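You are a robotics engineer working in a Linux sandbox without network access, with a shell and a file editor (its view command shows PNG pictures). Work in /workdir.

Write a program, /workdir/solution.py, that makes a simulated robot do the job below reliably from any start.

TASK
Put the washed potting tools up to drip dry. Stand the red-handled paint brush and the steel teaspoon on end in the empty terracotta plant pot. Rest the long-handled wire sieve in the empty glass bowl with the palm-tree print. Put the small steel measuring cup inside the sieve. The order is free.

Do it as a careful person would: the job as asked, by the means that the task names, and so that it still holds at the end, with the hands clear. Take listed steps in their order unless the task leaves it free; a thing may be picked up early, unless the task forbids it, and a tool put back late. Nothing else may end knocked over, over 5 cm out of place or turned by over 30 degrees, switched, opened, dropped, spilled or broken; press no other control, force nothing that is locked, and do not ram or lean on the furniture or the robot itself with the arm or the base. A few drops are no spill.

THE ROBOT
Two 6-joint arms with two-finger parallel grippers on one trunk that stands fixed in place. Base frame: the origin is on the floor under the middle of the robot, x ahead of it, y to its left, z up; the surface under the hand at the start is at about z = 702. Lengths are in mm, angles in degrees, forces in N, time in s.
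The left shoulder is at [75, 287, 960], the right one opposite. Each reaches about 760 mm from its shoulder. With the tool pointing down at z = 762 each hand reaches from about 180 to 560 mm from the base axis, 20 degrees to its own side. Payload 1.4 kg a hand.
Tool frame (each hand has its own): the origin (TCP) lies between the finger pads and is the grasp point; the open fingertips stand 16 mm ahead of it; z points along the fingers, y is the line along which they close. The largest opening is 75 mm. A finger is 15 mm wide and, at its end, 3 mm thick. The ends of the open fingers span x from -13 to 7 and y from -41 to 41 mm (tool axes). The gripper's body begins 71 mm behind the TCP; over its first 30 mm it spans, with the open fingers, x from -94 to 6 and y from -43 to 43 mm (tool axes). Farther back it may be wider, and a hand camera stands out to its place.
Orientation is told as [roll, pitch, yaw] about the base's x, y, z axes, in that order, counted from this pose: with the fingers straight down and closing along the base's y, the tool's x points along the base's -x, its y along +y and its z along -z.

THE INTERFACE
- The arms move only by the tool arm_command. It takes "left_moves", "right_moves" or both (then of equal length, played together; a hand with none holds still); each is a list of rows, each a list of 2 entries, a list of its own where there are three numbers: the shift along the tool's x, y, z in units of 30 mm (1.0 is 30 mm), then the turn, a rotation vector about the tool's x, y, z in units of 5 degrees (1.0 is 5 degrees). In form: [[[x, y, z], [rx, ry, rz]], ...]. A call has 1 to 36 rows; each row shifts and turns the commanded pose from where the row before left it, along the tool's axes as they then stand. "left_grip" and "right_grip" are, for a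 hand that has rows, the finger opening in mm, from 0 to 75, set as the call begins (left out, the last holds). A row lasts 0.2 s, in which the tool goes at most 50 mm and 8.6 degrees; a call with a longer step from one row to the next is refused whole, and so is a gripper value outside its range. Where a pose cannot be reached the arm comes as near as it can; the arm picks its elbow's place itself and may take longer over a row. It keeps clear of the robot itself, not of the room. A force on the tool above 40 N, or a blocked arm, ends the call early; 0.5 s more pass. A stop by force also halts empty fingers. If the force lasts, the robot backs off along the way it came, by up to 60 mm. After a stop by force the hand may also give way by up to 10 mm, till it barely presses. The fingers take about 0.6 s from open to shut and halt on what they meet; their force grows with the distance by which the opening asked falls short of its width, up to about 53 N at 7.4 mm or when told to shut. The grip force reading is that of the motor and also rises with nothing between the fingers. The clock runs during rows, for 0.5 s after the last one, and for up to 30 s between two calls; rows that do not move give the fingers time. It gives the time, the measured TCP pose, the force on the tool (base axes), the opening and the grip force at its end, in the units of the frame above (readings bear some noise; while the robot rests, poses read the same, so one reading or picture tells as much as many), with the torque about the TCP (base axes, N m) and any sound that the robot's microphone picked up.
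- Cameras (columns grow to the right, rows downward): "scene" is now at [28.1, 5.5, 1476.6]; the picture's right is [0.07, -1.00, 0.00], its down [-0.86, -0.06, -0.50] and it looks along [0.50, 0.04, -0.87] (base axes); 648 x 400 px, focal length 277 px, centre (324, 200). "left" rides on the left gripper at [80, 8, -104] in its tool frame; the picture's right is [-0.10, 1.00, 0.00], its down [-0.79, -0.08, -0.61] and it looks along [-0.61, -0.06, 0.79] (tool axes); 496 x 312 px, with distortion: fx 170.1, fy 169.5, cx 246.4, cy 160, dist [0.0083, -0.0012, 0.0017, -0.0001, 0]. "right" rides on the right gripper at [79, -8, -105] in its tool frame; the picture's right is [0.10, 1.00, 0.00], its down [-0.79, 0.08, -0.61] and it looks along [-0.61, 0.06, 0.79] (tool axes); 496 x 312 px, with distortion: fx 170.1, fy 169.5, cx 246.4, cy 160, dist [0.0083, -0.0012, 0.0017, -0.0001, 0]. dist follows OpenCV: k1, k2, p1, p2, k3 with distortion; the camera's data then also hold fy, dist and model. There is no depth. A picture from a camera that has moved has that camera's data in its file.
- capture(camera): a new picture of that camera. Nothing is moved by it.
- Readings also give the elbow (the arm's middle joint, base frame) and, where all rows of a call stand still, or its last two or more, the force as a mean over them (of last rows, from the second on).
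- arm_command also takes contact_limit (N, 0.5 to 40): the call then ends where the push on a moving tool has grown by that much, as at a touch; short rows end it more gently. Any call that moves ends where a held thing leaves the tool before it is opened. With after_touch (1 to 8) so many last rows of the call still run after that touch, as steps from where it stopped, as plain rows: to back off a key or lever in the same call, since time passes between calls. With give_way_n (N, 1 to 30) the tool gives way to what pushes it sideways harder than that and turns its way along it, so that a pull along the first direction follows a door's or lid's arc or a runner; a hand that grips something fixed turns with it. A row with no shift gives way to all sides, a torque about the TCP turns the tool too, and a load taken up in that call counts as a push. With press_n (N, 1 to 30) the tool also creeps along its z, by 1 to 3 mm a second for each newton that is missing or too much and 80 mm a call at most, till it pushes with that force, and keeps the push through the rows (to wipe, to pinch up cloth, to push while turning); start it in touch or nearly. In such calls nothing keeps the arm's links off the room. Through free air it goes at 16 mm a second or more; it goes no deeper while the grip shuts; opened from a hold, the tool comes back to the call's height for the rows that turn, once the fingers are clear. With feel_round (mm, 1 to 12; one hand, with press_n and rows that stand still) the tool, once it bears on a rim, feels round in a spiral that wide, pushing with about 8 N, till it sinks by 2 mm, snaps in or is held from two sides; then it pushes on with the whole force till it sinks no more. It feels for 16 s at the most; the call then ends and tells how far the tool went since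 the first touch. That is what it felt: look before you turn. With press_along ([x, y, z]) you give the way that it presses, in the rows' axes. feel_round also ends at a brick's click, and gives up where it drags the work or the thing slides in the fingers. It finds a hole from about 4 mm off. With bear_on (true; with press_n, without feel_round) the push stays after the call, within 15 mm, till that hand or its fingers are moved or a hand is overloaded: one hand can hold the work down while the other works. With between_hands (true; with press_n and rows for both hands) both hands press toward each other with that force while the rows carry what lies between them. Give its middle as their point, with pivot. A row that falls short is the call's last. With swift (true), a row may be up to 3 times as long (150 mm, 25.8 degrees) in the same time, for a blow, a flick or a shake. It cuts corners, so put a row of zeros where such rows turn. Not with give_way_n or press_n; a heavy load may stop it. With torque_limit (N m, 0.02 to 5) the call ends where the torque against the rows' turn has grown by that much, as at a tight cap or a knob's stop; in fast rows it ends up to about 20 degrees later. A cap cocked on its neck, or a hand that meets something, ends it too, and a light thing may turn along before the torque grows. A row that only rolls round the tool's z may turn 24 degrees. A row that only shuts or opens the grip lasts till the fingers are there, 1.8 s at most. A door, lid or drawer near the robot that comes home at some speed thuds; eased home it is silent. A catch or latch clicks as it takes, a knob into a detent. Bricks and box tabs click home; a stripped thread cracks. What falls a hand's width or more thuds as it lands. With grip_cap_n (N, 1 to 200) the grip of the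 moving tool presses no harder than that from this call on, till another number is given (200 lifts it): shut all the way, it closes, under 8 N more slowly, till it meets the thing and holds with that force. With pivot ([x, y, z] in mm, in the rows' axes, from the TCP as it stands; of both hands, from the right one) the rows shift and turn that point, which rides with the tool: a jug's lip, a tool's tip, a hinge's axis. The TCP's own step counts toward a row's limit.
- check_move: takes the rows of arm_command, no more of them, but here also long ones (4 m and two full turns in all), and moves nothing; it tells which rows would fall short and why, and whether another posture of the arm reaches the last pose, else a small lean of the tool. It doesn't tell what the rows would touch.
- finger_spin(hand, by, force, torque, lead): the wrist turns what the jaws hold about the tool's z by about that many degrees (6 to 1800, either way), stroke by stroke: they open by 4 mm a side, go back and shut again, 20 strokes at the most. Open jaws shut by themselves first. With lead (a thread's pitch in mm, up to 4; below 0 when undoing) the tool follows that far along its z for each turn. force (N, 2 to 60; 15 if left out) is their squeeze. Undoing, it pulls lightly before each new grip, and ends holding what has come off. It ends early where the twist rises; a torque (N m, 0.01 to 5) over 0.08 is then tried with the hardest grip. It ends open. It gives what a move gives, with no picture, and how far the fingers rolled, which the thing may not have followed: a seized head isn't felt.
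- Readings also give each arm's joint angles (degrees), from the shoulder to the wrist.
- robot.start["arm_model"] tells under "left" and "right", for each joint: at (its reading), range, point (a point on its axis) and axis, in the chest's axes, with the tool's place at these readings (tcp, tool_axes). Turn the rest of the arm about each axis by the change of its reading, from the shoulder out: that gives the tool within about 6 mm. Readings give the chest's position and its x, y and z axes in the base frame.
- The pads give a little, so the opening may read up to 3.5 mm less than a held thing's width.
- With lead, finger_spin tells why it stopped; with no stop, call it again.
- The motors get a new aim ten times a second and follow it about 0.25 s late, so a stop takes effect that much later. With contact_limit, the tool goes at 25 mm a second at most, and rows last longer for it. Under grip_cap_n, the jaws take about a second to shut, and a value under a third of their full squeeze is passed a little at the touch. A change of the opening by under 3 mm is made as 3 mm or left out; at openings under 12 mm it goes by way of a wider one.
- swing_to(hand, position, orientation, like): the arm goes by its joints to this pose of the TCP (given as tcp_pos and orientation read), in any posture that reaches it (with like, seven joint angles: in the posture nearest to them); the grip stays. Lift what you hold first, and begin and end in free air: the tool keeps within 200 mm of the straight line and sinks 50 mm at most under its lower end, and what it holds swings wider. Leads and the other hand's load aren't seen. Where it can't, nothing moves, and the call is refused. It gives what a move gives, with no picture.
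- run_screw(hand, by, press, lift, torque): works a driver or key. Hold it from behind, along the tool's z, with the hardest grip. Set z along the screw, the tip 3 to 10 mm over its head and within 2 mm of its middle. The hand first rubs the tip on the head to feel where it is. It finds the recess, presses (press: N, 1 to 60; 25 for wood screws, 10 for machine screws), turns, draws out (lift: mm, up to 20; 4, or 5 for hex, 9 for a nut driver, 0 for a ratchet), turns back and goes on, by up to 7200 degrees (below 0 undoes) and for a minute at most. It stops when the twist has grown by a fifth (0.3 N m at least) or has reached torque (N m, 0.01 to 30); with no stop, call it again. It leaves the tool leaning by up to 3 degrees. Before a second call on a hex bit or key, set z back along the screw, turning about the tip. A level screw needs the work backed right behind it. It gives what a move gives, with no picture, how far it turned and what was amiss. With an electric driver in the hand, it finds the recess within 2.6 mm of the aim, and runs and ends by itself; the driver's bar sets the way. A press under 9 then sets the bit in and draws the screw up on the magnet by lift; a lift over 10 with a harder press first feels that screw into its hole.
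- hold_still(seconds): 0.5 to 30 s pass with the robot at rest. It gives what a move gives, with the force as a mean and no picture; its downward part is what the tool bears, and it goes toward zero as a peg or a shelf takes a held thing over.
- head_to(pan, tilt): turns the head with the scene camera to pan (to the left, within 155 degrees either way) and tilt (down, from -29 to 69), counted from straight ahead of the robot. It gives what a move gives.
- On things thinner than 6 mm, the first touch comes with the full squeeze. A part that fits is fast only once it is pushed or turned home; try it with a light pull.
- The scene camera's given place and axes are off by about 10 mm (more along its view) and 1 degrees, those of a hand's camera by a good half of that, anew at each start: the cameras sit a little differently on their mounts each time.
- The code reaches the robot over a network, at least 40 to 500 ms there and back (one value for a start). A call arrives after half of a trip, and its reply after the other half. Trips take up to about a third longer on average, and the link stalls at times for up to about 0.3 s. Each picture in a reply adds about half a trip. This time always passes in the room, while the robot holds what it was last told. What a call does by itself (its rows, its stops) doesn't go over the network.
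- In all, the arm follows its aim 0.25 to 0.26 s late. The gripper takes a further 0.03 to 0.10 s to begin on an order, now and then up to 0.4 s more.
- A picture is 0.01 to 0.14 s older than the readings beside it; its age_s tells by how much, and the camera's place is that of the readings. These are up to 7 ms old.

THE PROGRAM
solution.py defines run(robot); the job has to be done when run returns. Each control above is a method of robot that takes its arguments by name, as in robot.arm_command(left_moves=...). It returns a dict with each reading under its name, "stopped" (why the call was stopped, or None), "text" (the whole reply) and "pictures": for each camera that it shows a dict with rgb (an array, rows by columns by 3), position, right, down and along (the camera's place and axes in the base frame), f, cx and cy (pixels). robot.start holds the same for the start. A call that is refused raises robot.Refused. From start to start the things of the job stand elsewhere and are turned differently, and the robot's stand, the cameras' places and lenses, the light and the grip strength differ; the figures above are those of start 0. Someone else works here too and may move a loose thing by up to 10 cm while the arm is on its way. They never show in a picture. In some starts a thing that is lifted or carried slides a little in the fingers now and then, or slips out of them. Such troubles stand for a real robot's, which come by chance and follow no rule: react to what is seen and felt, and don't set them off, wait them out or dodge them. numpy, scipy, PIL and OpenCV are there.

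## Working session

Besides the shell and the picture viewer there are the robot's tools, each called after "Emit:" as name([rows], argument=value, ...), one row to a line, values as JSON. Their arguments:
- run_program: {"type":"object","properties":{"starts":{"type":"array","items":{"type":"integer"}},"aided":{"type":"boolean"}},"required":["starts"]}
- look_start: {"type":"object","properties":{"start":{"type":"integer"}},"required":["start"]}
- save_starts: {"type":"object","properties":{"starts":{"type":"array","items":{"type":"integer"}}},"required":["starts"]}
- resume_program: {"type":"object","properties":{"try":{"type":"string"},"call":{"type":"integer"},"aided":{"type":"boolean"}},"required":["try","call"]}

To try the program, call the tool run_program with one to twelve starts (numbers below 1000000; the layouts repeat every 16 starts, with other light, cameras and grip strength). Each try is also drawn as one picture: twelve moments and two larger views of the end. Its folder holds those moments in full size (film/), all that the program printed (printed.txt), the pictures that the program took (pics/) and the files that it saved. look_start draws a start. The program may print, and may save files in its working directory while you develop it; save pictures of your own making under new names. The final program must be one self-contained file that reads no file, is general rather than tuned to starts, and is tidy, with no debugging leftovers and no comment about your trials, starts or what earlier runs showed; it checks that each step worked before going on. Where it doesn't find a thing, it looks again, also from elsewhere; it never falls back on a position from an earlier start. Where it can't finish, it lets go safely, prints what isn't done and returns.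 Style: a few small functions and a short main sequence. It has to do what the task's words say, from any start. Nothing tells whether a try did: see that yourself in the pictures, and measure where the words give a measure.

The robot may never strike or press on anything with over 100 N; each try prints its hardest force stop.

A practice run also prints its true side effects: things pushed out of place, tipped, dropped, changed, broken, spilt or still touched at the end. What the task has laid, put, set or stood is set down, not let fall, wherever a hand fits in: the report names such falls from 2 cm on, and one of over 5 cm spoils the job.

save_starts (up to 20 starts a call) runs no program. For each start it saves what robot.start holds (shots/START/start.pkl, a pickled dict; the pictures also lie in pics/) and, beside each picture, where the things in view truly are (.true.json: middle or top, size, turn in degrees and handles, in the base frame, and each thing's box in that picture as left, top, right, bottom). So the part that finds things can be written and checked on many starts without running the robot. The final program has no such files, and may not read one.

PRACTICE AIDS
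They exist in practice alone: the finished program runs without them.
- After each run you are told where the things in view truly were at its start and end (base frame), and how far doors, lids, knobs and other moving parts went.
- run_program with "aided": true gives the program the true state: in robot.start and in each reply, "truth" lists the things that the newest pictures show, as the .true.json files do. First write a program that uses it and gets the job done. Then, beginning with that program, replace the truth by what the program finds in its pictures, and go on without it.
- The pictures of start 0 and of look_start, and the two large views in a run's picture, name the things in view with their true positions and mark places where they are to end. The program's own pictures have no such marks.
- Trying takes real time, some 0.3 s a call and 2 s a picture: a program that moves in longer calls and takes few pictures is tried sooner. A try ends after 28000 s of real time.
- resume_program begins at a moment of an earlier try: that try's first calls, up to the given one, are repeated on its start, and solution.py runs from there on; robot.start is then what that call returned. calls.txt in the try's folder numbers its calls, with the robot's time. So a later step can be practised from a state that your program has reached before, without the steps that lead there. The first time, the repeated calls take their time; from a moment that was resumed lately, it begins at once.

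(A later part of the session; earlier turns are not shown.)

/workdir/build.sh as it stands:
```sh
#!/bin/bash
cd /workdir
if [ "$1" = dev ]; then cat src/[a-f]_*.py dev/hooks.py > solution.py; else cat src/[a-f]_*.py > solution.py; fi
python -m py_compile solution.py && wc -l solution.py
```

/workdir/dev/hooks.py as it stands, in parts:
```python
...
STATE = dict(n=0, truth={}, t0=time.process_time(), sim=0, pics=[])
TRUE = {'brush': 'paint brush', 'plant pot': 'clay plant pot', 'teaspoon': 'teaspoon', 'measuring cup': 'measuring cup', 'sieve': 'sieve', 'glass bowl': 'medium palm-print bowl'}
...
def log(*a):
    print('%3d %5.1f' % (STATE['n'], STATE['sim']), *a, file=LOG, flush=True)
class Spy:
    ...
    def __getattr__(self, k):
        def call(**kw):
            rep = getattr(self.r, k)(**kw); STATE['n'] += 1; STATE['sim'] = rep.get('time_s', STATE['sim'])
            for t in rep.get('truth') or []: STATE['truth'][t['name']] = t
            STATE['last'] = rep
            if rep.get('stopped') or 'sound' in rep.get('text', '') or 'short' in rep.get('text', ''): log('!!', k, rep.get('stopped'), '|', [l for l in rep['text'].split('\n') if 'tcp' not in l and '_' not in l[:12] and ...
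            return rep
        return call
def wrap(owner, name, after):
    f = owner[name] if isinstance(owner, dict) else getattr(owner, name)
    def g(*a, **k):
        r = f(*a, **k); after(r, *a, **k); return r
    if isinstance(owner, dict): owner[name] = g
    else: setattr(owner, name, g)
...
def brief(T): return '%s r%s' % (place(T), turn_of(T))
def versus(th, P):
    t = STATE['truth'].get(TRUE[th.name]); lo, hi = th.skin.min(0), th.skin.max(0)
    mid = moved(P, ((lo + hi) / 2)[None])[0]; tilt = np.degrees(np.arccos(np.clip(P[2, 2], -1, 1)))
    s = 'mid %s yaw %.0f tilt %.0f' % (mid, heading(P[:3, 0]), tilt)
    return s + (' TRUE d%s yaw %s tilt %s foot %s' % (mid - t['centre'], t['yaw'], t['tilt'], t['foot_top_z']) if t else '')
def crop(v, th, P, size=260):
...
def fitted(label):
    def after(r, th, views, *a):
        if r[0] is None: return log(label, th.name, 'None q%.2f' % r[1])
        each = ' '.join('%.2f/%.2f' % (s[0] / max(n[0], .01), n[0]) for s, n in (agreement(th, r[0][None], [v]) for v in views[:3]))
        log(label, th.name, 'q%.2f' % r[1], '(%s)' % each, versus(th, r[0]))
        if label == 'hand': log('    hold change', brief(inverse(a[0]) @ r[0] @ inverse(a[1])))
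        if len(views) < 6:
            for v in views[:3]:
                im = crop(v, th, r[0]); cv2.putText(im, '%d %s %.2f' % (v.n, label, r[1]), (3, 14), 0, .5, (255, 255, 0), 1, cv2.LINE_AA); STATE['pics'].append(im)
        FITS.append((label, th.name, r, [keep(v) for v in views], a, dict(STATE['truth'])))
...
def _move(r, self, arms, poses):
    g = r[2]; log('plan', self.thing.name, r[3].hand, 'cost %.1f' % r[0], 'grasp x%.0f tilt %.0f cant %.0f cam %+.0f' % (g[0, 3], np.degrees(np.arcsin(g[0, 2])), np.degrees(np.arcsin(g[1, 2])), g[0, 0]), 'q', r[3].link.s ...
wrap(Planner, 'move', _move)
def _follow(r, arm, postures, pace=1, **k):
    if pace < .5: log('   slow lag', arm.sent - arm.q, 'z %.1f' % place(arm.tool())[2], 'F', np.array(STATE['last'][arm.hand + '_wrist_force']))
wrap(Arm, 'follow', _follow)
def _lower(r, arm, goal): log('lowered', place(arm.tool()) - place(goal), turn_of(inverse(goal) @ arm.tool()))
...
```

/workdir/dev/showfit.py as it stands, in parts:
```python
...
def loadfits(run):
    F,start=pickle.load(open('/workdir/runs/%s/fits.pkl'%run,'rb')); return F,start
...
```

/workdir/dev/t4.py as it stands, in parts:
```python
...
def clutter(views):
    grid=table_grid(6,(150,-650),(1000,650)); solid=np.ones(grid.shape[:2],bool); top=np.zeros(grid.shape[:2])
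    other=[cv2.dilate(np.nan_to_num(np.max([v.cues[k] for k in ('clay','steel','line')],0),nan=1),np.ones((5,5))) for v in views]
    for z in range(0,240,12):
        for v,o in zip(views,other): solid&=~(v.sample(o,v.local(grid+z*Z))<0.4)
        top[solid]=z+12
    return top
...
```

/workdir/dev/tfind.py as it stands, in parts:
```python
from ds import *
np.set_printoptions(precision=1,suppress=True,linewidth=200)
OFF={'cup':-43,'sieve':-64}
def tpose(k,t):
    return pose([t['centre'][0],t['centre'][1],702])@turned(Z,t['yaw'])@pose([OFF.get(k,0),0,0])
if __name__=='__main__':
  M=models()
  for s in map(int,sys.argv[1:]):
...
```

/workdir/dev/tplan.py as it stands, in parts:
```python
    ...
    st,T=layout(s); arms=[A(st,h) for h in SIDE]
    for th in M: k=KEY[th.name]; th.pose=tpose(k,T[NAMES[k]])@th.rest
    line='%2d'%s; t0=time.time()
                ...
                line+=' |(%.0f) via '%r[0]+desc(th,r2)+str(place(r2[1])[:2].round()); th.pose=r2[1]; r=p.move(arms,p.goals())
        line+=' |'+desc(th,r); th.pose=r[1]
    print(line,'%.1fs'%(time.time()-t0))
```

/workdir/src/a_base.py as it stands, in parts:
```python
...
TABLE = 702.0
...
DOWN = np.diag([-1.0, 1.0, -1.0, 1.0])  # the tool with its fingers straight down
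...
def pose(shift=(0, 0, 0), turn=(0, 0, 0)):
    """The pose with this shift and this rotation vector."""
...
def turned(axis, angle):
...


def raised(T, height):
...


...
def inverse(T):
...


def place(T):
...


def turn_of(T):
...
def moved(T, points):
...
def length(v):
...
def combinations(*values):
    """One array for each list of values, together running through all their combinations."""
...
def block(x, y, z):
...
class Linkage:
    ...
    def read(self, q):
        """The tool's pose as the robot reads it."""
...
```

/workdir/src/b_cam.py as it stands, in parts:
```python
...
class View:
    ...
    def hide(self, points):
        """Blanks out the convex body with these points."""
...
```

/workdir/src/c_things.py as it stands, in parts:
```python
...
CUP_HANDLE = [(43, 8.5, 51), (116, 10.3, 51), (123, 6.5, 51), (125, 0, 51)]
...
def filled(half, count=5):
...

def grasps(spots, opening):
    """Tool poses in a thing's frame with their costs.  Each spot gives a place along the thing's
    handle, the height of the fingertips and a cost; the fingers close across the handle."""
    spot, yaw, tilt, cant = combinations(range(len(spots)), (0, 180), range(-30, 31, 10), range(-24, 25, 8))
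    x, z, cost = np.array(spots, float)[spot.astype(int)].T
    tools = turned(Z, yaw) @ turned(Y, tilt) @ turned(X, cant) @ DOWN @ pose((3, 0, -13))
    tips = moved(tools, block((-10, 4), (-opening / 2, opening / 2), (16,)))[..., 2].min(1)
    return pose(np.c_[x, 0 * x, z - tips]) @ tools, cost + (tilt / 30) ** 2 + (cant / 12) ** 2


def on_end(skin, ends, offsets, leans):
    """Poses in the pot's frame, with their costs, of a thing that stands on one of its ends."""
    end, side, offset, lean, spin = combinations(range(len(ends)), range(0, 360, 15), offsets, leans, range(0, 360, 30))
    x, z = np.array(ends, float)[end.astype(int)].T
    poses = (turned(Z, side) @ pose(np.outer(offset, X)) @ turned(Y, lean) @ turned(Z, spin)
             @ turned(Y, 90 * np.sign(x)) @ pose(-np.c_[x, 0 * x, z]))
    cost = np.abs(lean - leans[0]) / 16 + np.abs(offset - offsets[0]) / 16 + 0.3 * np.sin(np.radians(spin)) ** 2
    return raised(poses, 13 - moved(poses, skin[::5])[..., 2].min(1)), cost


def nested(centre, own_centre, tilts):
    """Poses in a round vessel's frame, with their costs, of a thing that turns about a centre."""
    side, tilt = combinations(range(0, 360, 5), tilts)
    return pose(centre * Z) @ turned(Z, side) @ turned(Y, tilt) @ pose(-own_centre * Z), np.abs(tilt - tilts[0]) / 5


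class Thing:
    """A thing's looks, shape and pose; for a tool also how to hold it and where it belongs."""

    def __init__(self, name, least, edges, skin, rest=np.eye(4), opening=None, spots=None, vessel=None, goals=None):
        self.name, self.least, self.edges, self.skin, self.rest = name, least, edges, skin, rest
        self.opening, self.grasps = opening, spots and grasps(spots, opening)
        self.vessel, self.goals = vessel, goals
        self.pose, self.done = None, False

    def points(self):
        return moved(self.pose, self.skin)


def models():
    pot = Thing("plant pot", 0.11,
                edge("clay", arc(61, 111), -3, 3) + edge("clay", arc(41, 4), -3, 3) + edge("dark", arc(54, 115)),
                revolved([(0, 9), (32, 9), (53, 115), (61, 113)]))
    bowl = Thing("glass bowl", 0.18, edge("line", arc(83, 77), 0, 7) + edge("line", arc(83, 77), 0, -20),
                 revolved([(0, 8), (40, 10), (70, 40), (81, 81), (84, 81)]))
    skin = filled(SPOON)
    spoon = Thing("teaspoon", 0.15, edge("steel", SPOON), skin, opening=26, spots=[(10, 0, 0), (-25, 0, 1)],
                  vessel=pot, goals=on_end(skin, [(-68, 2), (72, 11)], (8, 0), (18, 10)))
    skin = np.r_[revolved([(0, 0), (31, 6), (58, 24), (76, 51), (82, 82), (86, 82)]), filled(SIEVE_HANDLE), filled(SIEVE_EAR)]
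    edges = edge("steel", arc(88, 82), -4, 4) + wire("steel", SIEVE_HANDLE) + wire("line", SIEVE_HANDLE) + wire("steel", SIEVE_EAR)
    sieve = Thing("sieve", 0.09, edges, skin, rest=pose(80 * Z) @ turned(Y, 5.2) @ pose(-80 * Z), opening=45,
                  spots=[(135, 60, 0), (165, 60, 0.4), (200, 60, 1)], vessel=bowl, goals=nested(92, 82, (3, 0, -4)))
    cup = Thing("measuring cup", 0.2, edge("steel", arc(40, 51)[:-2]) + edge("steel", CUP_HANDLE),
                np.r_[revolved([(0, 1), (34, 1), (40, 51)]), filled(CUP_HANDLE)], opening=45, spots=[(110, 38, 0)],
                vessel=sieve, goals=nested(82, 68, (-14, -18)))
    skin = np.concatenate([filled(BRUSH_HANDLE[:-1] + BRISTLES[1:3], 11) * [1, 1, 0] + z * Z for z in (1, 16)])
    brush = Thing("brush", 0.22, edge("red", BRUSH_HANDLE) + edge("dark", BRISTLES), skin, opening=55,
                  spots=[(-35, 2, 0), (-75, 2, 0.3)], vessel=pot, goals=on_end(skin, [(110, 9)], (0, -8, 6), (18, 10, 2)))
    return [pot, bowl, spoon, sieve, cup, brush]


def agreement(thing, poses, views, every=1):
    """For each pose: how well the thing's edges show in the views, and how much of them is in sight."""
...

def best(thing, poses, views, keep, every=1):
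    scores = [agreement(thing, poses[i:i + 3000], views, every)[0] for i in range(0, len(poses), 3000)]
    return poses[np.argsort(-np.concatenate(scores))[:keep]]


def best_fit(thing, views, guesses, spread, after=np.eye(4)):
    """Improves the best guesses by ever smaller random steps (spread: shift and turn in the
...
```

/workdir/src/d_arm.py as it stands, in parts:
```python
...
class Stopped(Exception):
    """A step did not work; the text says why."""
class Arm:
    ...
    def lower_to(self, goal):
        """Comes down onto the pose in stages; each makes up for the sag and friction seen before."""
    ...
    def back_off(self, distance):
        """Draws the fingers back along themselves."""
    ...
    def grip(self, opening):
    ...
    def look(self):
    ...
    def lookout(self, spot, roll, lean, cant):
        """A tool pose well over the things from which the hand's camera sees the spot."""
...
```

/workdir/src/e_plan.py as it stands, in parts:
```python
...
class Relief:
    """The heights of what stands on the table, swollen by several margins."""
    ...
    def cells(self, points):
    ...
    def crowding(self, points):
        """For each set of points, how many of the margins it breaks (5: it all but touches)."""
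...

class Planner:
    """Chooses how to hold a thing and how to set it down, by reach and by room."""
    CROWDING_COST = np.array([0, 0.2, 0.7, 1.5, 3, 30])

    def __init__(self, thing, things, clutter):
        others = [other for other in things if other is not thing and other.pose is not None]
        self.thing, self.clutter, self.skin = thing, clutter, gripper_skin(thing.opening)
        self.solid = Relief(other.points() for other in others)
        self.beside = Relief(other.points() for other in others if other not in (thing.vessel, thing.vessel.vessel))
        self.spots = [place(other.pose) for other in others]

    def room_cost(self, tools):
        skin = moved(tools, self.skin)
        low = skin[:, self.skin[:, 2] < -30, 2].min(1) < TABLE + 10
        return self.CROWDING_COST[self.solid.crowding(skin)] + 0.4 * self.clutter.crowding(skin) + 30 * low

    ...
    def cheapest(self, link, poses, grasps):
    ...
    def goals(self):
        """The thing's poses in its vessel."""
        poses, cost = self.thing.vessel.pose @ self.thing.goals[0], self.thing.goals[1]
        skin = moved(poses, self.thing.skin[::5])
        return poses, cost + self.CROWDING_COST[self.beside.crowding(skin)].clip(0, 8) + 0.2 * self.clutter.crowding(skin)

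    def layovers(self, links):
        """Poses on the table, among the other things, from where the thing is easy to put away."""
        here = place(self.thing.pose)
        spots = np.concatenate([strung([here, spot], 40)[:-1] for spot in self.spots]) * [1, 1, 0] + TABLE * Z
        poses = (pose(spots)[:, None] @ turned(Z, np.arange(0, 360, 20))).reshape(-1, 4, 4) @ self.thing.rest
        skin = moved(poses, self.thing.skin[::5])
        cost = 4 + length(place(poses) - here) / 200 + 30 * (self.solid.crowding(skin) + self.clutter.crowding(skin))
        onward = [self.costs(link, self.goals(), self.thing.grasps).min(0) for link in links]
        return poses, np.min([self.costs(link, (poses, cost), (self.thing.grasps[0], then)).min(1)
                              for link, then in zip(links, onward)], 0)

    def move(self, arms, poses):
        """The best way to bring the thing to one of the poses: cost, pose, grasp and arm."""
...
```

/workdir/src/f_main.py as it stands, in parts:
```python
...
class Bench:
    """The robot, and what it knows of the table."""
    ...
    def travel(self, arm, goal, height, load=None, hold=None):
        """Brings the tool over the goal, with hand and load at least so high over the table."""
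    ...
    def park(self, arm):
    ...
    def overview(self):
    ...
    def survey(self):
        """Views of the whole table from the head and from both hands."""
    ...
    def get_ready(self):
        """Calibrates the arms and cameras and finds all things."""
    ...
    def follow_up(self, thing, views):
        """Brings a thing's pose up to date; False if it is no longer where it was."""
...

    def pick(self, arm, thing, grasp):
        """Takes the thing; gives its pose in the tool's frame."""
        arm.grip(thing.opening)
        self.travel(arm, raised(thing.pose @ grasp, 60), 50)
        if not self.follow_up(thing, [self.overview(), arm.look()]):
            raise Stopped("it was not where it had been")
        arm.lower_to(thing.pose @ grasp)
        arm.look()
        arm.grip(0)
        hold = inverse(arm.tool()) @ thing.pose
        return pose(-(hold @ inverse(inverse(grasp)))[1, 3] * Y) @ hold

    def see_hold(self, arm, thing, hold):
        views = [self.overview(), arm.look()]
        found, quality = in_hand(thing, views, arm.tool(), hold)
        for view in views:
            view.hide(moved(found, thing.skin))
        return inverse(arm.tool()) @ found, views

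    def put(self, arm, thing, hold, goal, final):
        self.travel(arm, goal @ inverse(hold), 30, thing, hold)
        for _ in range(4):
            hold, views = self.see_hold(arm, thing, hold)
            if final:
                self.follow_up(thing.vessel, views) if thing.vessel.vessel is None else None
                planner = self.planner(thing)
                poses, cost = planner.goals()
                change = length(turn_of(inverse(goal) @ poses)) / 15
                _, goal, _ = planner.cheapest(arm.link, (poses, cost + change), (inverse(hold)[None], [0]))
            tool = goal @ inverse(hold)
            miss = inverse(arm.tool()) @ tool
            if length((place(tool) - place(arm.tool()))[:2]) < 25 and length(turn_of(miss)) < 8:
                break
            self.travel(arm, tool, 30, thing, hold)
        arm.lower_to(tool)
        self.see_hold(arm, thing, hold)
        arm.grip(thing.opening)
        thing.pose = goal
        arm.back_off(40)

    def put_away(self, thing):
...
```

View /tmp/m.png

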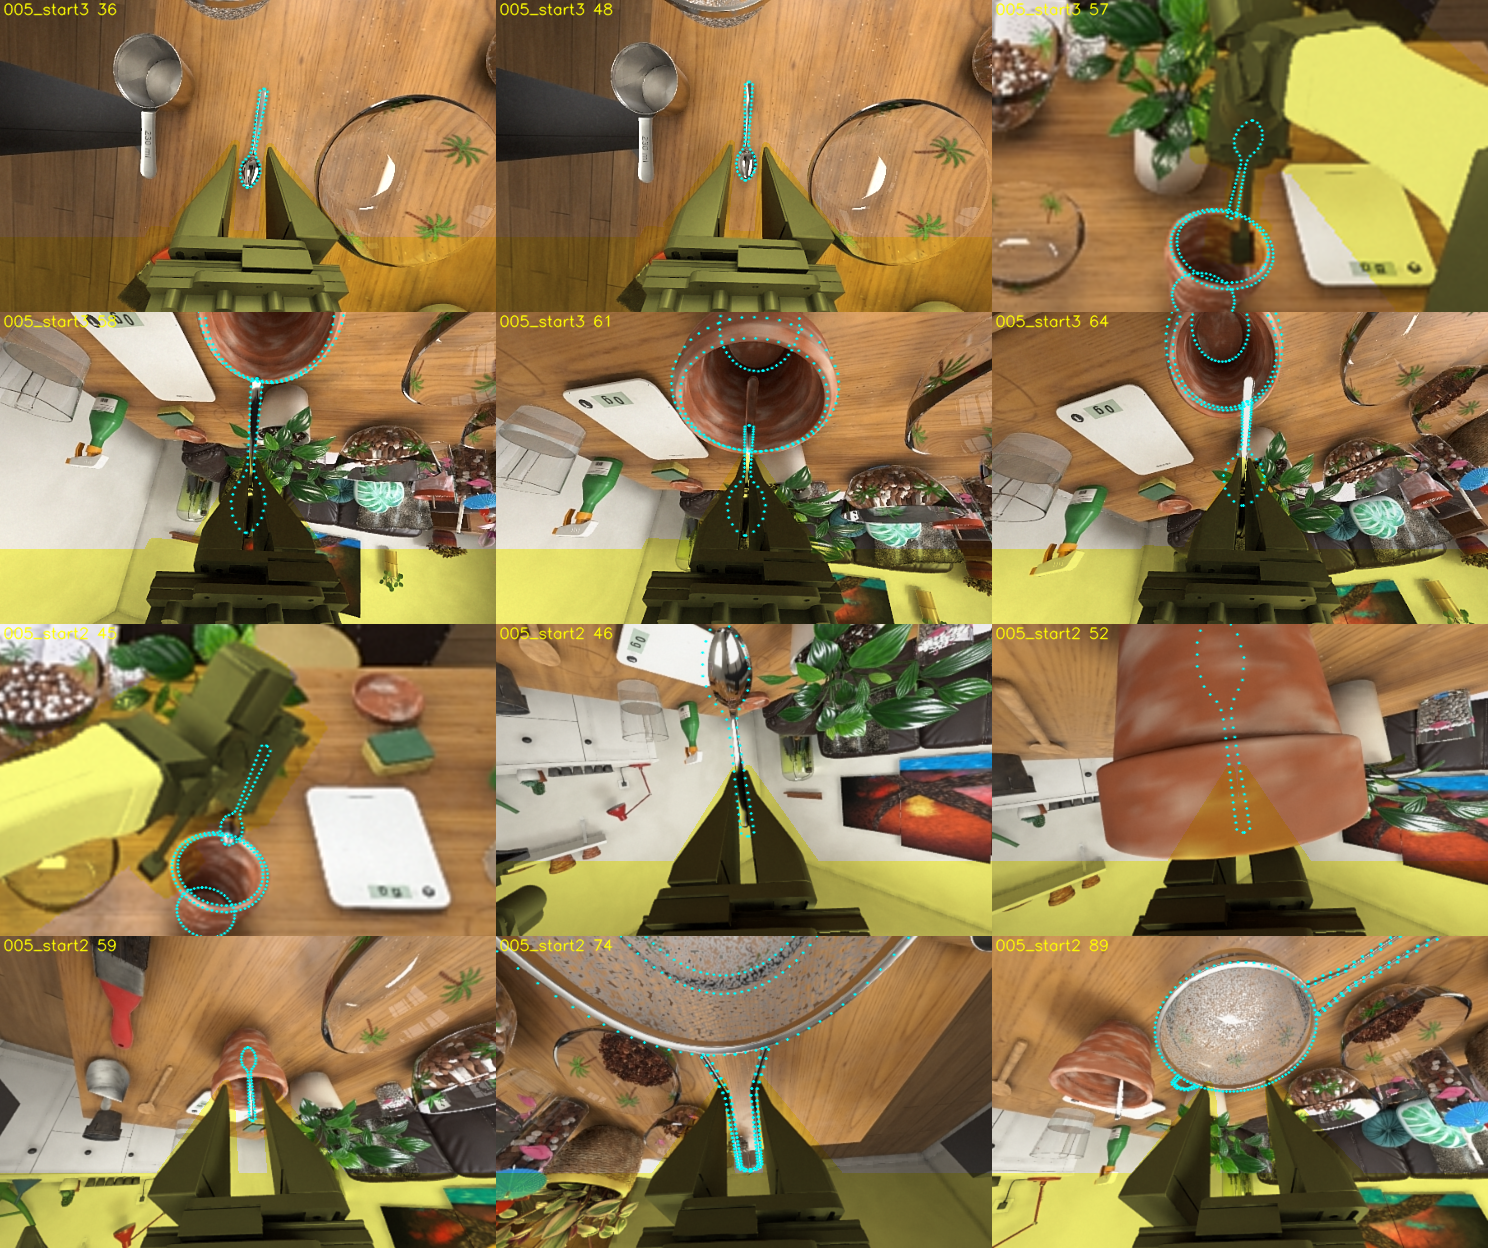

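```bash
cd /workdir; python - <<'EOF'
s=open('src/c_things.py').read()
a=s.index("def best(thing")
s=s[:a]+'''def best_fit(thing, views, before, after, guesses, spread, pull=0.0):
    """Finds the step (shift and turn) between two poses that makes the thing agree best with the
    views, starting from guesses; pull draws it toward no step.  Gives the pose and its quality."""
    random = np.random.default_rng(0)
    for keep, tries, scale, every in ((60, 25, 1, 4), (15, 40, 0.5, 3), (4, 60, 0.25, 2), (2, 60, 0.1, 1), (1, 1, 0, 1)):
        poses = before @ pose(guesses[:, :3], guesses[:, 3:]) @ after
        score, sight = agreement(thing, poses, views, every)
        order = np.argsort(pull * length(guesses / np.maximum(spread, 1e-3)) - score)[:keep]
        steps = random.normal(size=(tries, keep, 6)) * spread * scale
        guesses = np.r_[guesses[order], (guesses[order] + steps).reshape(-1, 6)]
    return poses[order[0]], score[order[0]] / max(sight[order[0]], 0.3)


def search_table(thing, views, low=(200, -450), high=(780, 500)):
    """Finds a thing that rests on the table; the first view has to show it."""
    guesses = combinations(*map(np.arange, low, high, (6, 6)), [TABLE], [0], [0], range(0, 360 if thing.vessel else 1, 10)).T
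    score = np.concatenate([agreement(thing, pose(some[:, :3], some[:, 3:]) @ thing.rest, views[:1], 4)[0]
                            for some in np.array_split(guesses, len(guesses) // 5000 + 1)])
    return best_fit(thing, views, np.eye(4), thing.rest, guesses[np.argsort(-score)[:2000]], [3, 3, 0, 0, 0, 4])


def fit_near(thing, views, before, after, spread, pull=0.0):
    guesses = np.random.default_rng(0).normal(size=(2000, 6)) * spread * np.linspace(0, 3, 2000)[:, None]
    return best_fit(thing, views, before, after, guesses, spread, pull)


def nudge(thing, views, guess):
    """Fits a thing that lies on the table close to the guess."""
    return fit_near(thing, views, guess @ inverse(thing.rest), thing.rest, [3, 3, 0, 0, 0, 2], 0.002)


def in_hand(thing, views, tool, hold):
    """Fits a held thing, which may have slid or swung between the fingers."""
    return fit_near(thing, views, tool, hold, [2.5, 2, 1.5, 4, 4, 2], 0.01)


def in_vessel(thing, views):
    """Fits a thing that has been let go in its vessel."""
    return fit_near(thing, views, thing.pose, np.eye(4), [4, 4, 4, 5, 5, 5], 0.002)
'''
s=s.replace('''def grasps(spots, opening):''','''def grasps(spots, opening, most_cant):''').replace("range(-24, 25, 8))","range(-most_cant, most_cant + 1, 8))")
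s=s.replace("opening=None, spots=None, vessel=None, goals=None):","widths=(0, 0), spots=None, cant=8, vessel=None, goals=None):")
s=s.replace("self.opening, self.grasps = opening, spots and grasps(spots, opening)","self.widths, self.opening = widths, widths[1] + 20\n        self.grasps = spots and grasps(spots, self.opening, cant)")
s=s.replace("skin, opening=26, spots","skin, widths=(2, 9), cant=16, spots").replace("pose(-80 * Z), opening=45,","pose(-80 * Z), widths=(19, 29),").replace("filled(CUP_HANDLE)], opening=45,","filled(CUP_HANDLE)], widths=(16, 23),").replace("skin, opening=55,","skin, widths=(17, 33), cant=16,")
s=s.replace("nested(92, 82, (3, 0, -4))","nested(108, 82, (3, 0, -3))").replace("(8, 0), (18, 10))","(8, 0), (18, 12, 6))").replace("(0, -8, 6), (18, 10, 2))","(0, -7, 7), (18, 12, 6))")
open('src/c_things.py','w').write(s)

s=open('src/e_plan.py').read()
s=s.replace('''

class Planner:''','''
    def overlap(self, points):
        """For each set of points, how far it sinks into the relief."""
        return (self.tops[self.cells(points)][..., 0] - points[..., 2]).max(-1).clip(0)


class Planner:''')
s=s.replace('''        self.beside = Relief(other.points() for other in others if other not in (thing.vessel, thing.vessel.vessel))
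''','''        mates = [other for other in others if other.done and other.vessel is thing.vessel]
        self.mates = Relief(other.points() for other in mates)
        self.beside = Relief(other.points() for other in others if other not in (thing.vessel, thing.vessel.vessel, *mates))
''')
s=s.replace('''        return poses, cost + self.CROWDING_COST[self.beside.crowding(skin)].clip(0, 8) + 0.2 * self.clutter.crowding(skin)
''','''        cost = cost + self.CROWDING_COST[self.beside.crowding(skin)] + 0.2 * self.clutter.crowding(skin)
        return poses, cost + self.mates.overlap(skin) / 30
''')
open('src/e_plan.py','w').write(s)

s=open('src/f_main.py').read()
a=s.index("    def pick(self")
s=s[:a]+'''    def pick(self, arm, thing, grasp):
        """Shuts the fingers on the thing; gives its pose in the tool's frame."""
        arm.grip(thing.opening)
        self.travel(arm, raised(thing.pose @ grasp, 60), 50)
        if not self.follow_up(thing, [self.overview(), arm.look()]):
            raise Stopped("it was not where it had been")
        arm.lower_to(thing.pose @ grasp)
        arm.grip(0)
        if not thing.widths[0] < arm.width < thing.widths[1]:
            arm.grip(thing.opening)
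            raise Stopped("the fingers did not take it properly")
        hold = inverse(arm.tool()) @ thing.pose
        return pose(-(hold @ grasp)[1, 3] * Y) @ hold

    def see_hold(self, arm, thing, hold):
        views = [self.overview(), arm.look()]
        found, quality = in_hand(thing, views, arm.tool(), hold)
        for view in views:
            view.hide(moved(found, thing.skin))
        return inverse(arm.tool()) @ found, views

    def put(self, arm, thing, hold, goal, final):
        self.travel(arm, raised(arm.tool(), 50), 30, thing, hold)
        hold, _ = self.see_hold(arm, thing, hold)
        for _ in range(4):
            self.travel(arm, goal @ inverse(hold), 30, thing, hold)
            hold, views = self.see_hold(arm, thing, hold)
            if final:
                self.follow_up(thing.vessel, views) if thing.vessel.vessel is None else None
                planner = self.planner(thing)
                poses, cost = planner.goals()
                change = length(turn_of(inverse(arm.tool() @ hold) @ poses)) / 20
                _, goal, _ = planner.cheapest(arm.link, (poses, cost + change), (inverse(hold)[None], [0]))
            tool = goal @ inverse(hold)
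            miss = inverse(arm.tool()) @ tool
            if length((place(tool) - place(arm.tool()))[:2]) < 25 and length(turn_of(miss)) < 10:
                break
        self.travel(arm, tool, 30, thing, hold)
        arm.lower_to(tool)
        self.let_go(arm, thing, goal)

    def let_go(self, arm, thing, goal):
        arm.grip(thing.opening)
        thing.pose = goal
        arm.back_off(40)

    def put_away(self, thing):
        planner = self.planner(thing)
        cost, goal, grasp, arm = planner.move(self.arms, planner.goals())
        final = True
        if cost > 7:
            other = planner.move(self.arms, planner.layovers([arm.link for arm in self.arms]))
            if other[0] < cost:
                (cost, goal, grasp, arm), final = other, False
        if cost >= 30:
            raise Stopped("no way to take it")
        try:
            hold = self.pick(arm, thing, grasp)
            try:
                self.put(arm, thing, hold, goal, final)
            except Stopped as reason:
                if "left the tool" not in str(reason):
                    self.put(arm, thing, hold, thing.pose, False)
                raise
        finally:
            self.park(arm)
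        if final:
            arm = min(self.arms, key=lambda arm: length(place(goal) - arm.link.points[0]))
            self.travel(arm, arm.lookout(place(thing.vessel.pose) + 60 * Z, 0, 25, 0), 160)
            thing.pose, quality = in_vessel(thing, [self.overview(), arm.look()])
            self.park(arm)
            thing.done = True


def run(robot):
    bench = Bench(robot)
    bench.get_ready()
    for thing in [thing for thing in bench.things if thing.vessel]:
        for _ in range(4):
            try:
                thing.done or bench.put_away(thing)
            except Stopped as reason:
                print(f"{thing.name}: {reason}")
                thing.pose, quality = search_table(thing, bench.survey())
'''
open('src/f_main.py','w').write(s)

s=open('dev/hooks.py').read()
s=s.replace('''def _follow(r, arm, postures, pace=1, **k):
    if pace < .5: log('   slow lag', arm.sent - arm.q, 'z %.1f' % place(arm.tool())[2], 'F', np.array(STATE['last'][arm.hand + '_wrist_force']))
''','''def held(arm):
    th = STATE.get('thing'); t = th and STATE['truth'].get(TRUE[th.name])
    if not t or arm.width > th.widths[1] + 5: return ''
    return 'w%.1f in tool %s' % (arm.width, moved(inverse(arm.tool()), (np.array(t['centre']) + STATE.get('gauge', 0))[None])[0])
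def _follow(r, arm, postures, pace=1, **k):
    F = np.array(STATE['last'][arm.hand + '_wrist_force'])
    if held(arm) or abs(F).max() > 8: log('      .', 'lag %.1f' % abs(arm.sent - arm.q).max(), 'z %.0f' % place(arm.tool())[2], 'F', F.round(), held(arm))
def _ready(r, b):
    d = [moved(t.pose, ((t.skin.min(0) + t.skin.max(0)) / 2)[None])[0] - STATE['truth'][TRUE[t.name]]['centre'] for t in b.things if t.name in ('teaspoon', 'brush', 'measuring cup') and TRUE[t.name] in STATE['truth']]
    if d: STATE['gauge'] = np.median(d, 0) * [1, 1, 0]; log('gauge', STATE['gauge'])
wrap(Bench, 'get_ready', _ready)
''')
s=s.replace("    g = r[2]; log('plan'","    STATE['thing'] = self.thing; g = r[2]; log('plan'")
s=s.replace("mid - t['centre'], t['yaw']","mid - t['centre'] - STATE.get('gauge', 0), t['yaw']")
s=s.replace("np.array(STATE['last'][arm.hand + '_wrist_force']))\nwrap(Arm, 'grip'","np.array(STATE['last'][arm.hand + '_wrist_force']), held(arm))\nwrap(Arm, 'grip'")
s=s.replace("        if label == 'hand':","        if label == 'vessel': log('    in vessel', brief(inverse(th.vessel.pose) @ r[0]), 'change', brief(inverse(th.pose) @ r[0]))\n        if label == 'hand':")
s=s.replace("""rep.get('stopped'), '|', [l for l in rep['text'].split('\\n') if 'tcp' not in l and '_' not in l[:12] and 'chest' not in l and 'truth' not in l[:8]])""","""[l[:150] for l in rep['text'].split('\\n') if 'stopped' in l or 'sound' in l or 'short' in l])""")
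open('dev/hooks.py','w').write(s)
EOF
./build.sh dev; cd dev; python tplan.py 0 1 2 3 4 5 6 7 >/tmp/a.txt 2>&1 & python tplan.py 8 9 10 11 12 13 14 15; wait; cat /tmp/a.txt
cat > t5.py <<'EOF'
from showfit import *
M={t.name:t for t in models()}
for run in sys.argv[1:]:
    F,start=loadfits(run); first={}
    for label,name,r,vs,a,truth in F:
        if label!='hand': continue
        hold=first.setdefault(name,a[1]); views=[view(d) for d in vs]
        P,q=in_hand(M[name],views,a[0],hold); d=inverse(a[0])@P@inverse(hold)
        print(run,vs[1]['n'],name,'q%.2f'%q,place(d),turn_of(d),'score %.3f nominal %.3f'%(agreement(M[name],P[None],views)[0][0],agreement(M[name],(a[0]@hold)[None],views)[0][0]))
EOF
python t5.py 005_start3 005_start2
```

```text
913 solution.py
 8 |sp r10.4 x -29 t 29 c 16 h -23 p 55 |(inf) via si l 6.1 x 128 t 20 c  0 h-120 p 15[439. 281.] |si r 1.0 x 142 t-20 c  0 h-155 p 23 |cu l inf x 101 t 30 c -8 h-155 p 42 |br r 5.0 x -77 t 20 c -0 h 142 p 86 9.7s
 9 |sp l 5.4 x -24 t 10 c -0 h -50 p 68 |si l 2.7 x 128 t 20 c  8 h-155 p 19 |cu r 6.6 x 108 t 20 c -8 h 106 p 40 |br r 5.9 x -30 t-10 c -8 h -50 p 88 5.2s
10 |sp r 5.9 x  14 t-30 c  0 h  33 p 42 |(inf) via si l 6.4 x 126 t 30 c  0 h 100 p 25[480. 223.] |si l 0.7 x 140 t-10 c  0 h 150 p 13 |cu r 2.2 x 119 t-30 c  0 h-151 p 18 |br r 5.0 x -39 t 30 c -0 h-147 p 78 5.0s
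11 |sp l 5.7 x -27 t 20 c  8 h -40 p 64 |si l 0.5 x 138 t  0 c  0 h 145 p  3 |cu l 1.2 x 107 t  0 c  8 h-141 p 17 |br r 4.8 x -34 t 10 c -0 h -40 p 74 5.3s
12 |sp l 4.5 x -27 t 20 c -0 h -43 p 58 |si l 1.0 x 130 t 10 c  0 h  85 p  7 |cu r 1.5 x 107 t  0 c -8 h 149 p 14 |br l inf x -44 t 29 c-16 h  92 p 78 5.6s
13 |(32) via sp l 9.8 x   7 t  0 c  8 h -80 p  8[469.   1.] |sp r 3.5 x  14 t-30 c  0 h -20 p 42 |(inf) via si l 6.4 x 126 t 30 c  0 h 100 p 25[480. 223.] |si l 0.7 x 140 t-10 c  0 h 150 p 13 |cu r 2.2 x 119 t-30 c  0 h-151 p 18 |br r 5.1 x -77 t 20 c -0 h 145 p 88 11.4s
14 |(31) via sp l 9.3 x   7 t  0 c  0 h  80 p  0[410.  37.] |sp l 3.6 x  14 t-30 c  0 h -31 p 42 |si l 0.7 x 132 t  0 c  0 h  95 p  3 |cu l 2.0 x 107 t  0 c  8 h-141 p 19 |br r 5.2 x -39 t 30 c -0 h 149 p 78 15.4s
15 |sp l 4.7 x  12 t-20 c  0 h -55 p 52 |si l 0.5 x 138 t  0 c  0 h 145 p  3 |cu l 1.2 x 107 t  0 c  8 h-141 p 17 |br r 3.0 x -39 t 30 c -0 h 140 p 78 5.1s
 0 |(9) via sp r 8.0 x   7 t  0 c  0 h -60 p  0[357. -75.] |sp r 2.7 x  14 t-30 c  0 h  35 p 42 |si l 0.6 x 138 t  0 c  0 h 145 p  3 |cu r 3.2 x 101 t 30 c -8 h  86 p 44 |br r 5.0 x -39 t 30 c -0 h-145 p 78 17.6s
 1 |sp r 5.9 x -27 t 20 c -0 h  35 p 58 |si l 0.5 x 140 t-10 c  0 h 145 p 13 |cu r 1.6 x 117 t-20 c  0 h-156 p  8 |br l inf x -44 t 29 c-16 h   5 p 78 3.9s
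 2 |sp l 4.0 x -27 t 20 c -8 h -65 p 58 |si l 0.8 x 130 t 10 c  0 h-145 p  7 |cu r 1.8 x 117 t-20 c  0 h-115 p  9 |br l inf x -44 t 29 c-16 h 115 p 78 4.7s
 3 |sp r 5.4 x  14 t-30 c -8 h  48 p 43 |si l 5.2 x 193 t 20 c -8 h 100 p 19 |cu r 2.6 x 119 t-30 c  0 h-151 p 15 |br r 4.9 x -37 t 20 c -0 h-132 p 82 3.5s
 4 |sp l 4.9 x -27 t 20 c -8 h -53 p 58 |si l 2.7 x 128 t 20 c  8 h-155 p 19 |cu r 2.0 x 117 t-20 c  0 h-125 p  9 |br l inf x -44 t 29 c-16 h-143 p 78 5.3s
 5 |sp r 3.7 x -27 t 20 c -0 h   8 p 58 |(inf) via si l 6.2 x 128 t 20 c  0 h 100 p 15[434. 244.] |si l 1.2 x 142 t-20 c  0 h 155 p 23 |cu l inf x 101 t 30 c -8 h 155 p 42 |br l inf x -44 t 29 c-16 h-172 p 78 5.6s
 6 |sp r 6.4 x  14 t-30 c -8 h  34 p 43 |si l 2.7 x 128 t 20 c  8 h-155 p 19 |cu r 1.8 x 117 t-20 c  0 h-125 p  9 |br l inf x -44 t 29 c-16 h -41 p 78 5.1s
 7 |sp r 4.8 x -27 t 20 c -8 h  20 p 58 |si l 0.8 x 142 t-20 c  0 h 150 p 23 |cu r 2.1 x 119 t-30 c  0 h-156 p 18 |br l inf x -44 t 29 c-16 h -70 p 78 2.9s
005_start3 58 teaspoon q0.44 [-1.  -2.1  0.5] [ 3.8 -0.9 -1. ] score 0.195 nominal 0.006
005_start3 61 teaspoon q0.30 [-0.8  0.2  0.3] [ 6.6  0.2 -1.4] score 0.132 nominal 0.017
005_start3 64 teaspoon q0.44 [ 4.9 -1.7 -1.4] [ 5.1 -1.3 -1.5] score 0.326 nominal -0.050
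005_start3 85 sieve q0.05 [-1.3 -2.7  0.6] [-2.9 -2.5 -2.7] score 0.032 nominal -0.007
005_start3 91 sieve q-0.00 [-0. -0. -0.] [ 0. -0.  0.] score -0.003 nominal -0.003
005_start3 111 measuring cup q0.24 [ 2.4  1.  -0.7] [-4.8 -2.  -1.9] score 0.098 nominal 0.052
005_start3 117 measuring cup q0.00 [-0.  0. -0.] [-0. -0. -0.] score 0.000 nominal 0.000
005_start3 138 brush q0.49 [2.1 1.4 3.5] [4.  0.8 2.6] score 0.521 nominal 0.347
005_start3 141 brush q0.48 [1.1 3.1 3.3] [5.4 0.8 2.1] score 0.472 nominal 0.260
005_start3 147 brush q0.25 [-0.2  1.3  4.8] [-1.5  0.4 -1.3] score 0.208 nominal 0.109
005_start2 46 teaspoon q0.15 [ 1.  -0.6 -0.2] [-0.1 -3.9 -0. ] score 0.116 nominal 0.076
005_start2 52 teaspoon q0.02 [ 0.9 -0.6  0.2] [ 1.2  2.6 -0.9] score 0.010 nominal 0.000
005_start2 74 sieve q0.33 [-2.  -1.   1.9] [ 4.2 -6.1  0.1] score 0.301 nominal 0.098
005_start2 77 sieve q0.31 [-0.1 -0.2  1.1] [ 3.8 -6.1 -0.2] score 0.310 nominal 0.124
005_start2 83 sieve q0.32 [-1.2 -0.6  1.5] [ 2.1 -3.8 -0.7] score 0.307 nominal 0.193
005_start2 103 measuring cup q0.66 [-1.2 -1.2  1.4] [-1.7 -2.7 -0.1] score 0.301 nominal 0.249
005_start2 109 measuring cup q0.25 [ 0.9 -1.3  1.1] [0.2 0.2 0.6] score 0.107 nominal 0.079
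005_start2 131 brush q0.65 [ 0.1 -0.5  0.9] [-0.2  0.5  0.4] score 0.385 nominal 0.370
005_start2 137 brush q0.15 [-4.6 10.   2.1] [ 3.1 -3.8  2.6] score 0.128 nominal 0.020
```

```bash
cd /workdir; python - <<'EOF'
s=open('src/c_things.py').read()
a=s.index("def grasps("); b=s.index("def on_end(")
s=s[:a]+'''def grasps(spots, opening, most_cant):
    """Tool poses in a thing's frame, with their costs, whose fingers close across its handle and
    stay above the table.  Each spot gives a place along the handle, its height and a cost."""
    spot, yaw, tilt, cant = combinations(range(len(spots)), (0, 180), range(-50, 51, 10), range(-most_cant, most_cant + 1, 8))
    x, z, cost = np.array(spots, float)[spot.astype(int)].T
    tools = pose(np.c_[x, 0 * x, z]) @ turned(Z, yaw) @ turned(Y, tilt) @ turned(X, cant) @ DOWN @ pose((3, 0, -4))
    sunk = moved(tools, block((-10, 4), (-opening / 2, opening / 2), (16,)))[..., 2].min(1).clip(None, 0)
    return tools @ pose(np.outer(-sunk / tools[:, 2, 2], Z)), cost + (tilt / 30) ** 2 + 4 * (cant / (most_cant + 6)) ** 2


'''+s[b:]
a=s.index("def nested("); b=s.index("class Thing")
s=s[:a]+'''def nested(centre, own_centre, tilts, roll):
    """Poses in a round vessel's frame, with their costs, of a thing that turns about a centre."""
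    side, tilt, cant = combinations(range(0, 360, 5), tilts, (-1, 0, 1))
    poses = pose(centre * Z) @ turned(Z, side) @ turned(Y, tilt) @ turned(X, cant * roll) @ pose(-own_centre * Z)
    return poses, np.abs(tilt - tilts[0]) / 5 + 1.5 * np.abs(cant)


'''+s[b:]
s=s.replace("(3, 0, -3))","(3, 0, -3), 5)").replace("(-14, -18))","(-16, -20), 10)")
s=s.replace("[(10, 0, 0), (-25, 0, 1)]","[(10, 9, 0), (-25, 6, 1)]").replace("[(135, 60, 0), (165, 60, 0.4), (200, 60, 1)]","[(135, 76, 0), (165, 76, 1.5)]").replace("[(110, 38, 0)]","[(108, 51, 0)]").replace("[(-35, 2, 0), (-75, 2, 0.3)]","[(-35, 9, 0), (-75, 9, 0.5)]")
open('src/c_things.py','w').write(s)
s=open('src/e_plan.py').read()
s=s.replace('''        self.spots = [place(other.pose) for other in others]
''','''        self.spots = [place(other.pose) for other in others]
        self.body = self.skin[:, 2] < -55
        tools, cost = thing.grasps
        self.grasps = tools, cost + 30 * (Relief([thing.points()]).crowding(moved(thing.pose @ tools, self.skin[self.body])) > 3)
''').replace("self.skin[:, 2] < -30, 2]","self.body, 2]").replace("self.thing.grasps","self.grasps")
open('src/e_plan.py','w').write(s)
EOF
sed -i "s/line+=' |'+desc(th,r); th.pose=r\[1\]/line+=' |'+desc(th,r); th.pose=r[1]; th.done=True/; s/    for th in M: k=KEY/    for th in M: th.done=False; k=KEY/" dev/tplan.py
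./build.sh dev; cd dev; python tplan.py 0 1 2 3 4 5 6 7 >/tmp/a.txt 2>&1 & python tplan.py 8 9 10 11 12 13 14 15; wait; cat /tmp/a.txt
```

```text
917 solution.py
 8 |sp r10.6 x -31 t 29 c 16 h -23 p 55 |(inf) via si l 6.2 x 131 t 20 c  0 h-120 p 15[439. 281.] |si r 1.0 x 139 t-20 c  0 h-155 p 23 |(inf) via cu r 8.6 x 111 t  0 c  0 h-160 pnan[430.  51.] |cu l 3.4 x 113 t-40 c  0 h 156 p 26 |br r 2.0 x -35 t 20 c -0 h 142 p 80 12.8s
 9 |sp l 5.4 x -24 t 10 c -0 h -50 p 68 |si l 3.5 x 131 t 20 c  8 h-155 p 19 |cu l 4.7 x 103 t 40 c  0 h -31 p 58 |br r 3.0 x -30 t-10 c -8 h -50 p 88 5.9s
10 |sp r 6.2 x  13 t-30 c  8 h -27 p 43 |(inf) via si l 6.4 x 130 t 30 c  0 h 100 p 25[480. 223.] |si l 0.7 x 139 t-10 c  0 h 150 p 13 |cu r 2.7 x 113 t-30 c  0 h-151 p 16 |br r 1.2 x -35 t 20 c -0 h 123 p 86 6.7s
11 |sp l 5.8 x -27 t 20 c  8 h -40 p 64 |si l 0.5 x 138 t  0 c  0 h 145 p  3 |cu r 1.6 x 112 t-20 c  0 h-146 p  6 |br r 1.7 x -35 t 20 c -0 h 110 p 86 7.4s
12 |sp l 4.5 x -26 t 20 c -0 h -43 p 58 |si l 1.0 x 131 t 10 c  0 h-155 p  7 |cu l 1.7 x 112 t-20 c  0 h 146 p  6 |br r 6.2 x -29 t-10 c-16 h -43 p 82 6.4s
13 |(32) via sp l10.2 x   7 t  0 c  8 h -80 p  8[469.   1.] |sp r 3.8 x  12 t-30 c  0 h  -5 p 42 |(inf) via si l 6.4 x 130 t 30 c  0 h 100 p 25[480. 223.] |si l 0.7 x 139 t-10 c  0 h 150 p 13 |cu r 2.7 x 113 t-30 c  0 h-151 p 16 |br r 1.9 x -73 t 10 c -0 h -95 p 80 14.9s
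14 |(31) via sp l10.0 x   7 t  0 c  0 h  40 p  0[413. 105.] |sp l 4.6 x  10 t-20 c  0 h -46 p 52 |si l 0.7 x 132 t  0 c  0 h  95 p  3 |cu l 2.7 x 103 t 30 c  0 h -29 p 52 |br r 1.3 x -33 t 10 c -0 h 119 p 65 17.6s
15 |sp l 4.7 x  10 t-20 c  0 h -55 p 52 |si l 0.5 x 138 t  0 c  0 h 145 p  3 |cu r 1.6 x 112 t-20 c  0 h-146 p  6 |br r 1.4 x -33 t 10 c -0 h 110 p 65 7.1s
 0 |(8) via sp r 8.0 x   7 t  0 c  0 h -60 p  0[357. -75.] |sp r 2.8 x  12 t-30 c  0 h -70 p 42 |si l 0.6 x 138 t  0 c  0 h 145 p  3 |cu r 3.5 x 103 t 40 c  0 h  26 p 58 |br r 2.0 x -33 t 10 c -0 h  80 p 62 16.1s
 1 |sp r 5.9 x -26 t 20 c -0 h  35 p 58 |si l 0.5 x 139 t-10 c  0 h 145 p 13 |cu r 1.7 x 112 t-20 c  0 h-156 p  6 |br r 2.3 x -32 t  0 c  0 h  35 p 72 3.8s
 2 |sp l 4.1 x -27 t 20 c -8 h -65 p 58 |si l 0.8 x 131 t 10 c  0 h-145 p  7 |cu r 1.8 x 112 t-20 c  0 h-115 p  7 |br r 1.9 x -33 t 10 c -0 h 130 p 65 4.7s
 3 |sp r 5.1 x  13 t-30 c -8 h -27 p 43 |si l 5.4 x 131 t 10 c  8 h-155 p 15 |cu r 3.4 x 113 t-30 c  0 h-156 p 18 |br r 4.1 x -30 t-10 c  8 h   3 p 90 4.1s
 4 |sp l 4.9 x -27 t 20 c -8 h -53 p 58 |si l 3.5 x 131 t 20 c  8 h-155 p 19 |cu r 2.6 x 112 t-20 c  0 h-150 p  7 |br r 2.9 x -33 t 10 c -0 h 112 p 65 7.0s
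 5 |sp r 3.7 x -26 t 20 c -0 h   8 p 58 |(inf) via si l 6.2 x 131 t 20 c  0 h 100 p 15[434. 244.] |si l 1.2 x 139 t-20 c  0 h 155 p 23 |cu r 3.4 x 113 t-40 c  0 h-156 p 26 |br r 2.2 x -32 t  0 c  0 h   8 p 78 6.7s
 6 |sp r 7.4 x  13 t-30 c -8 h  34 p 43 |si l 3.5 x 131 t 20 c  8 h-155 p 19 |cu r 2.7 x 112 t-20 c  0 h-150 p  7 |br r10.4 x -40 t 10 c -8 h  94 p 75 18.2s
 7 |sp r 4.9 x -27 t 20 c -8 h  20 p 58 |si l 0.8 x 139 t-20 c  0 h 150 p 23 |cu r 2.2 x 113 t-30 c  0 h-156 p 16 |br r 2.2 x -32 t  0 c  0 h  20 p 72 5.3s/workdir/dev/tplan.py:13: RuntimeWarning: invalid value encountered in arccos
  return '%s %s%4.1f x%4.0f t%3.0f c%3.0f h%4.0f p%3.0f'%(KEY[th.name][:2],arm.hand[0],cost,g[0,3],np.degrees(np.arcsin(z[0])),np.degrees(np.arcsin(z[1])),heading(goal[:3,0]*(1 if abs(goal[2,0])<.7 else np.sign(goal[2,0]))),np.degrees(np.arccos(-tz[2])))
```

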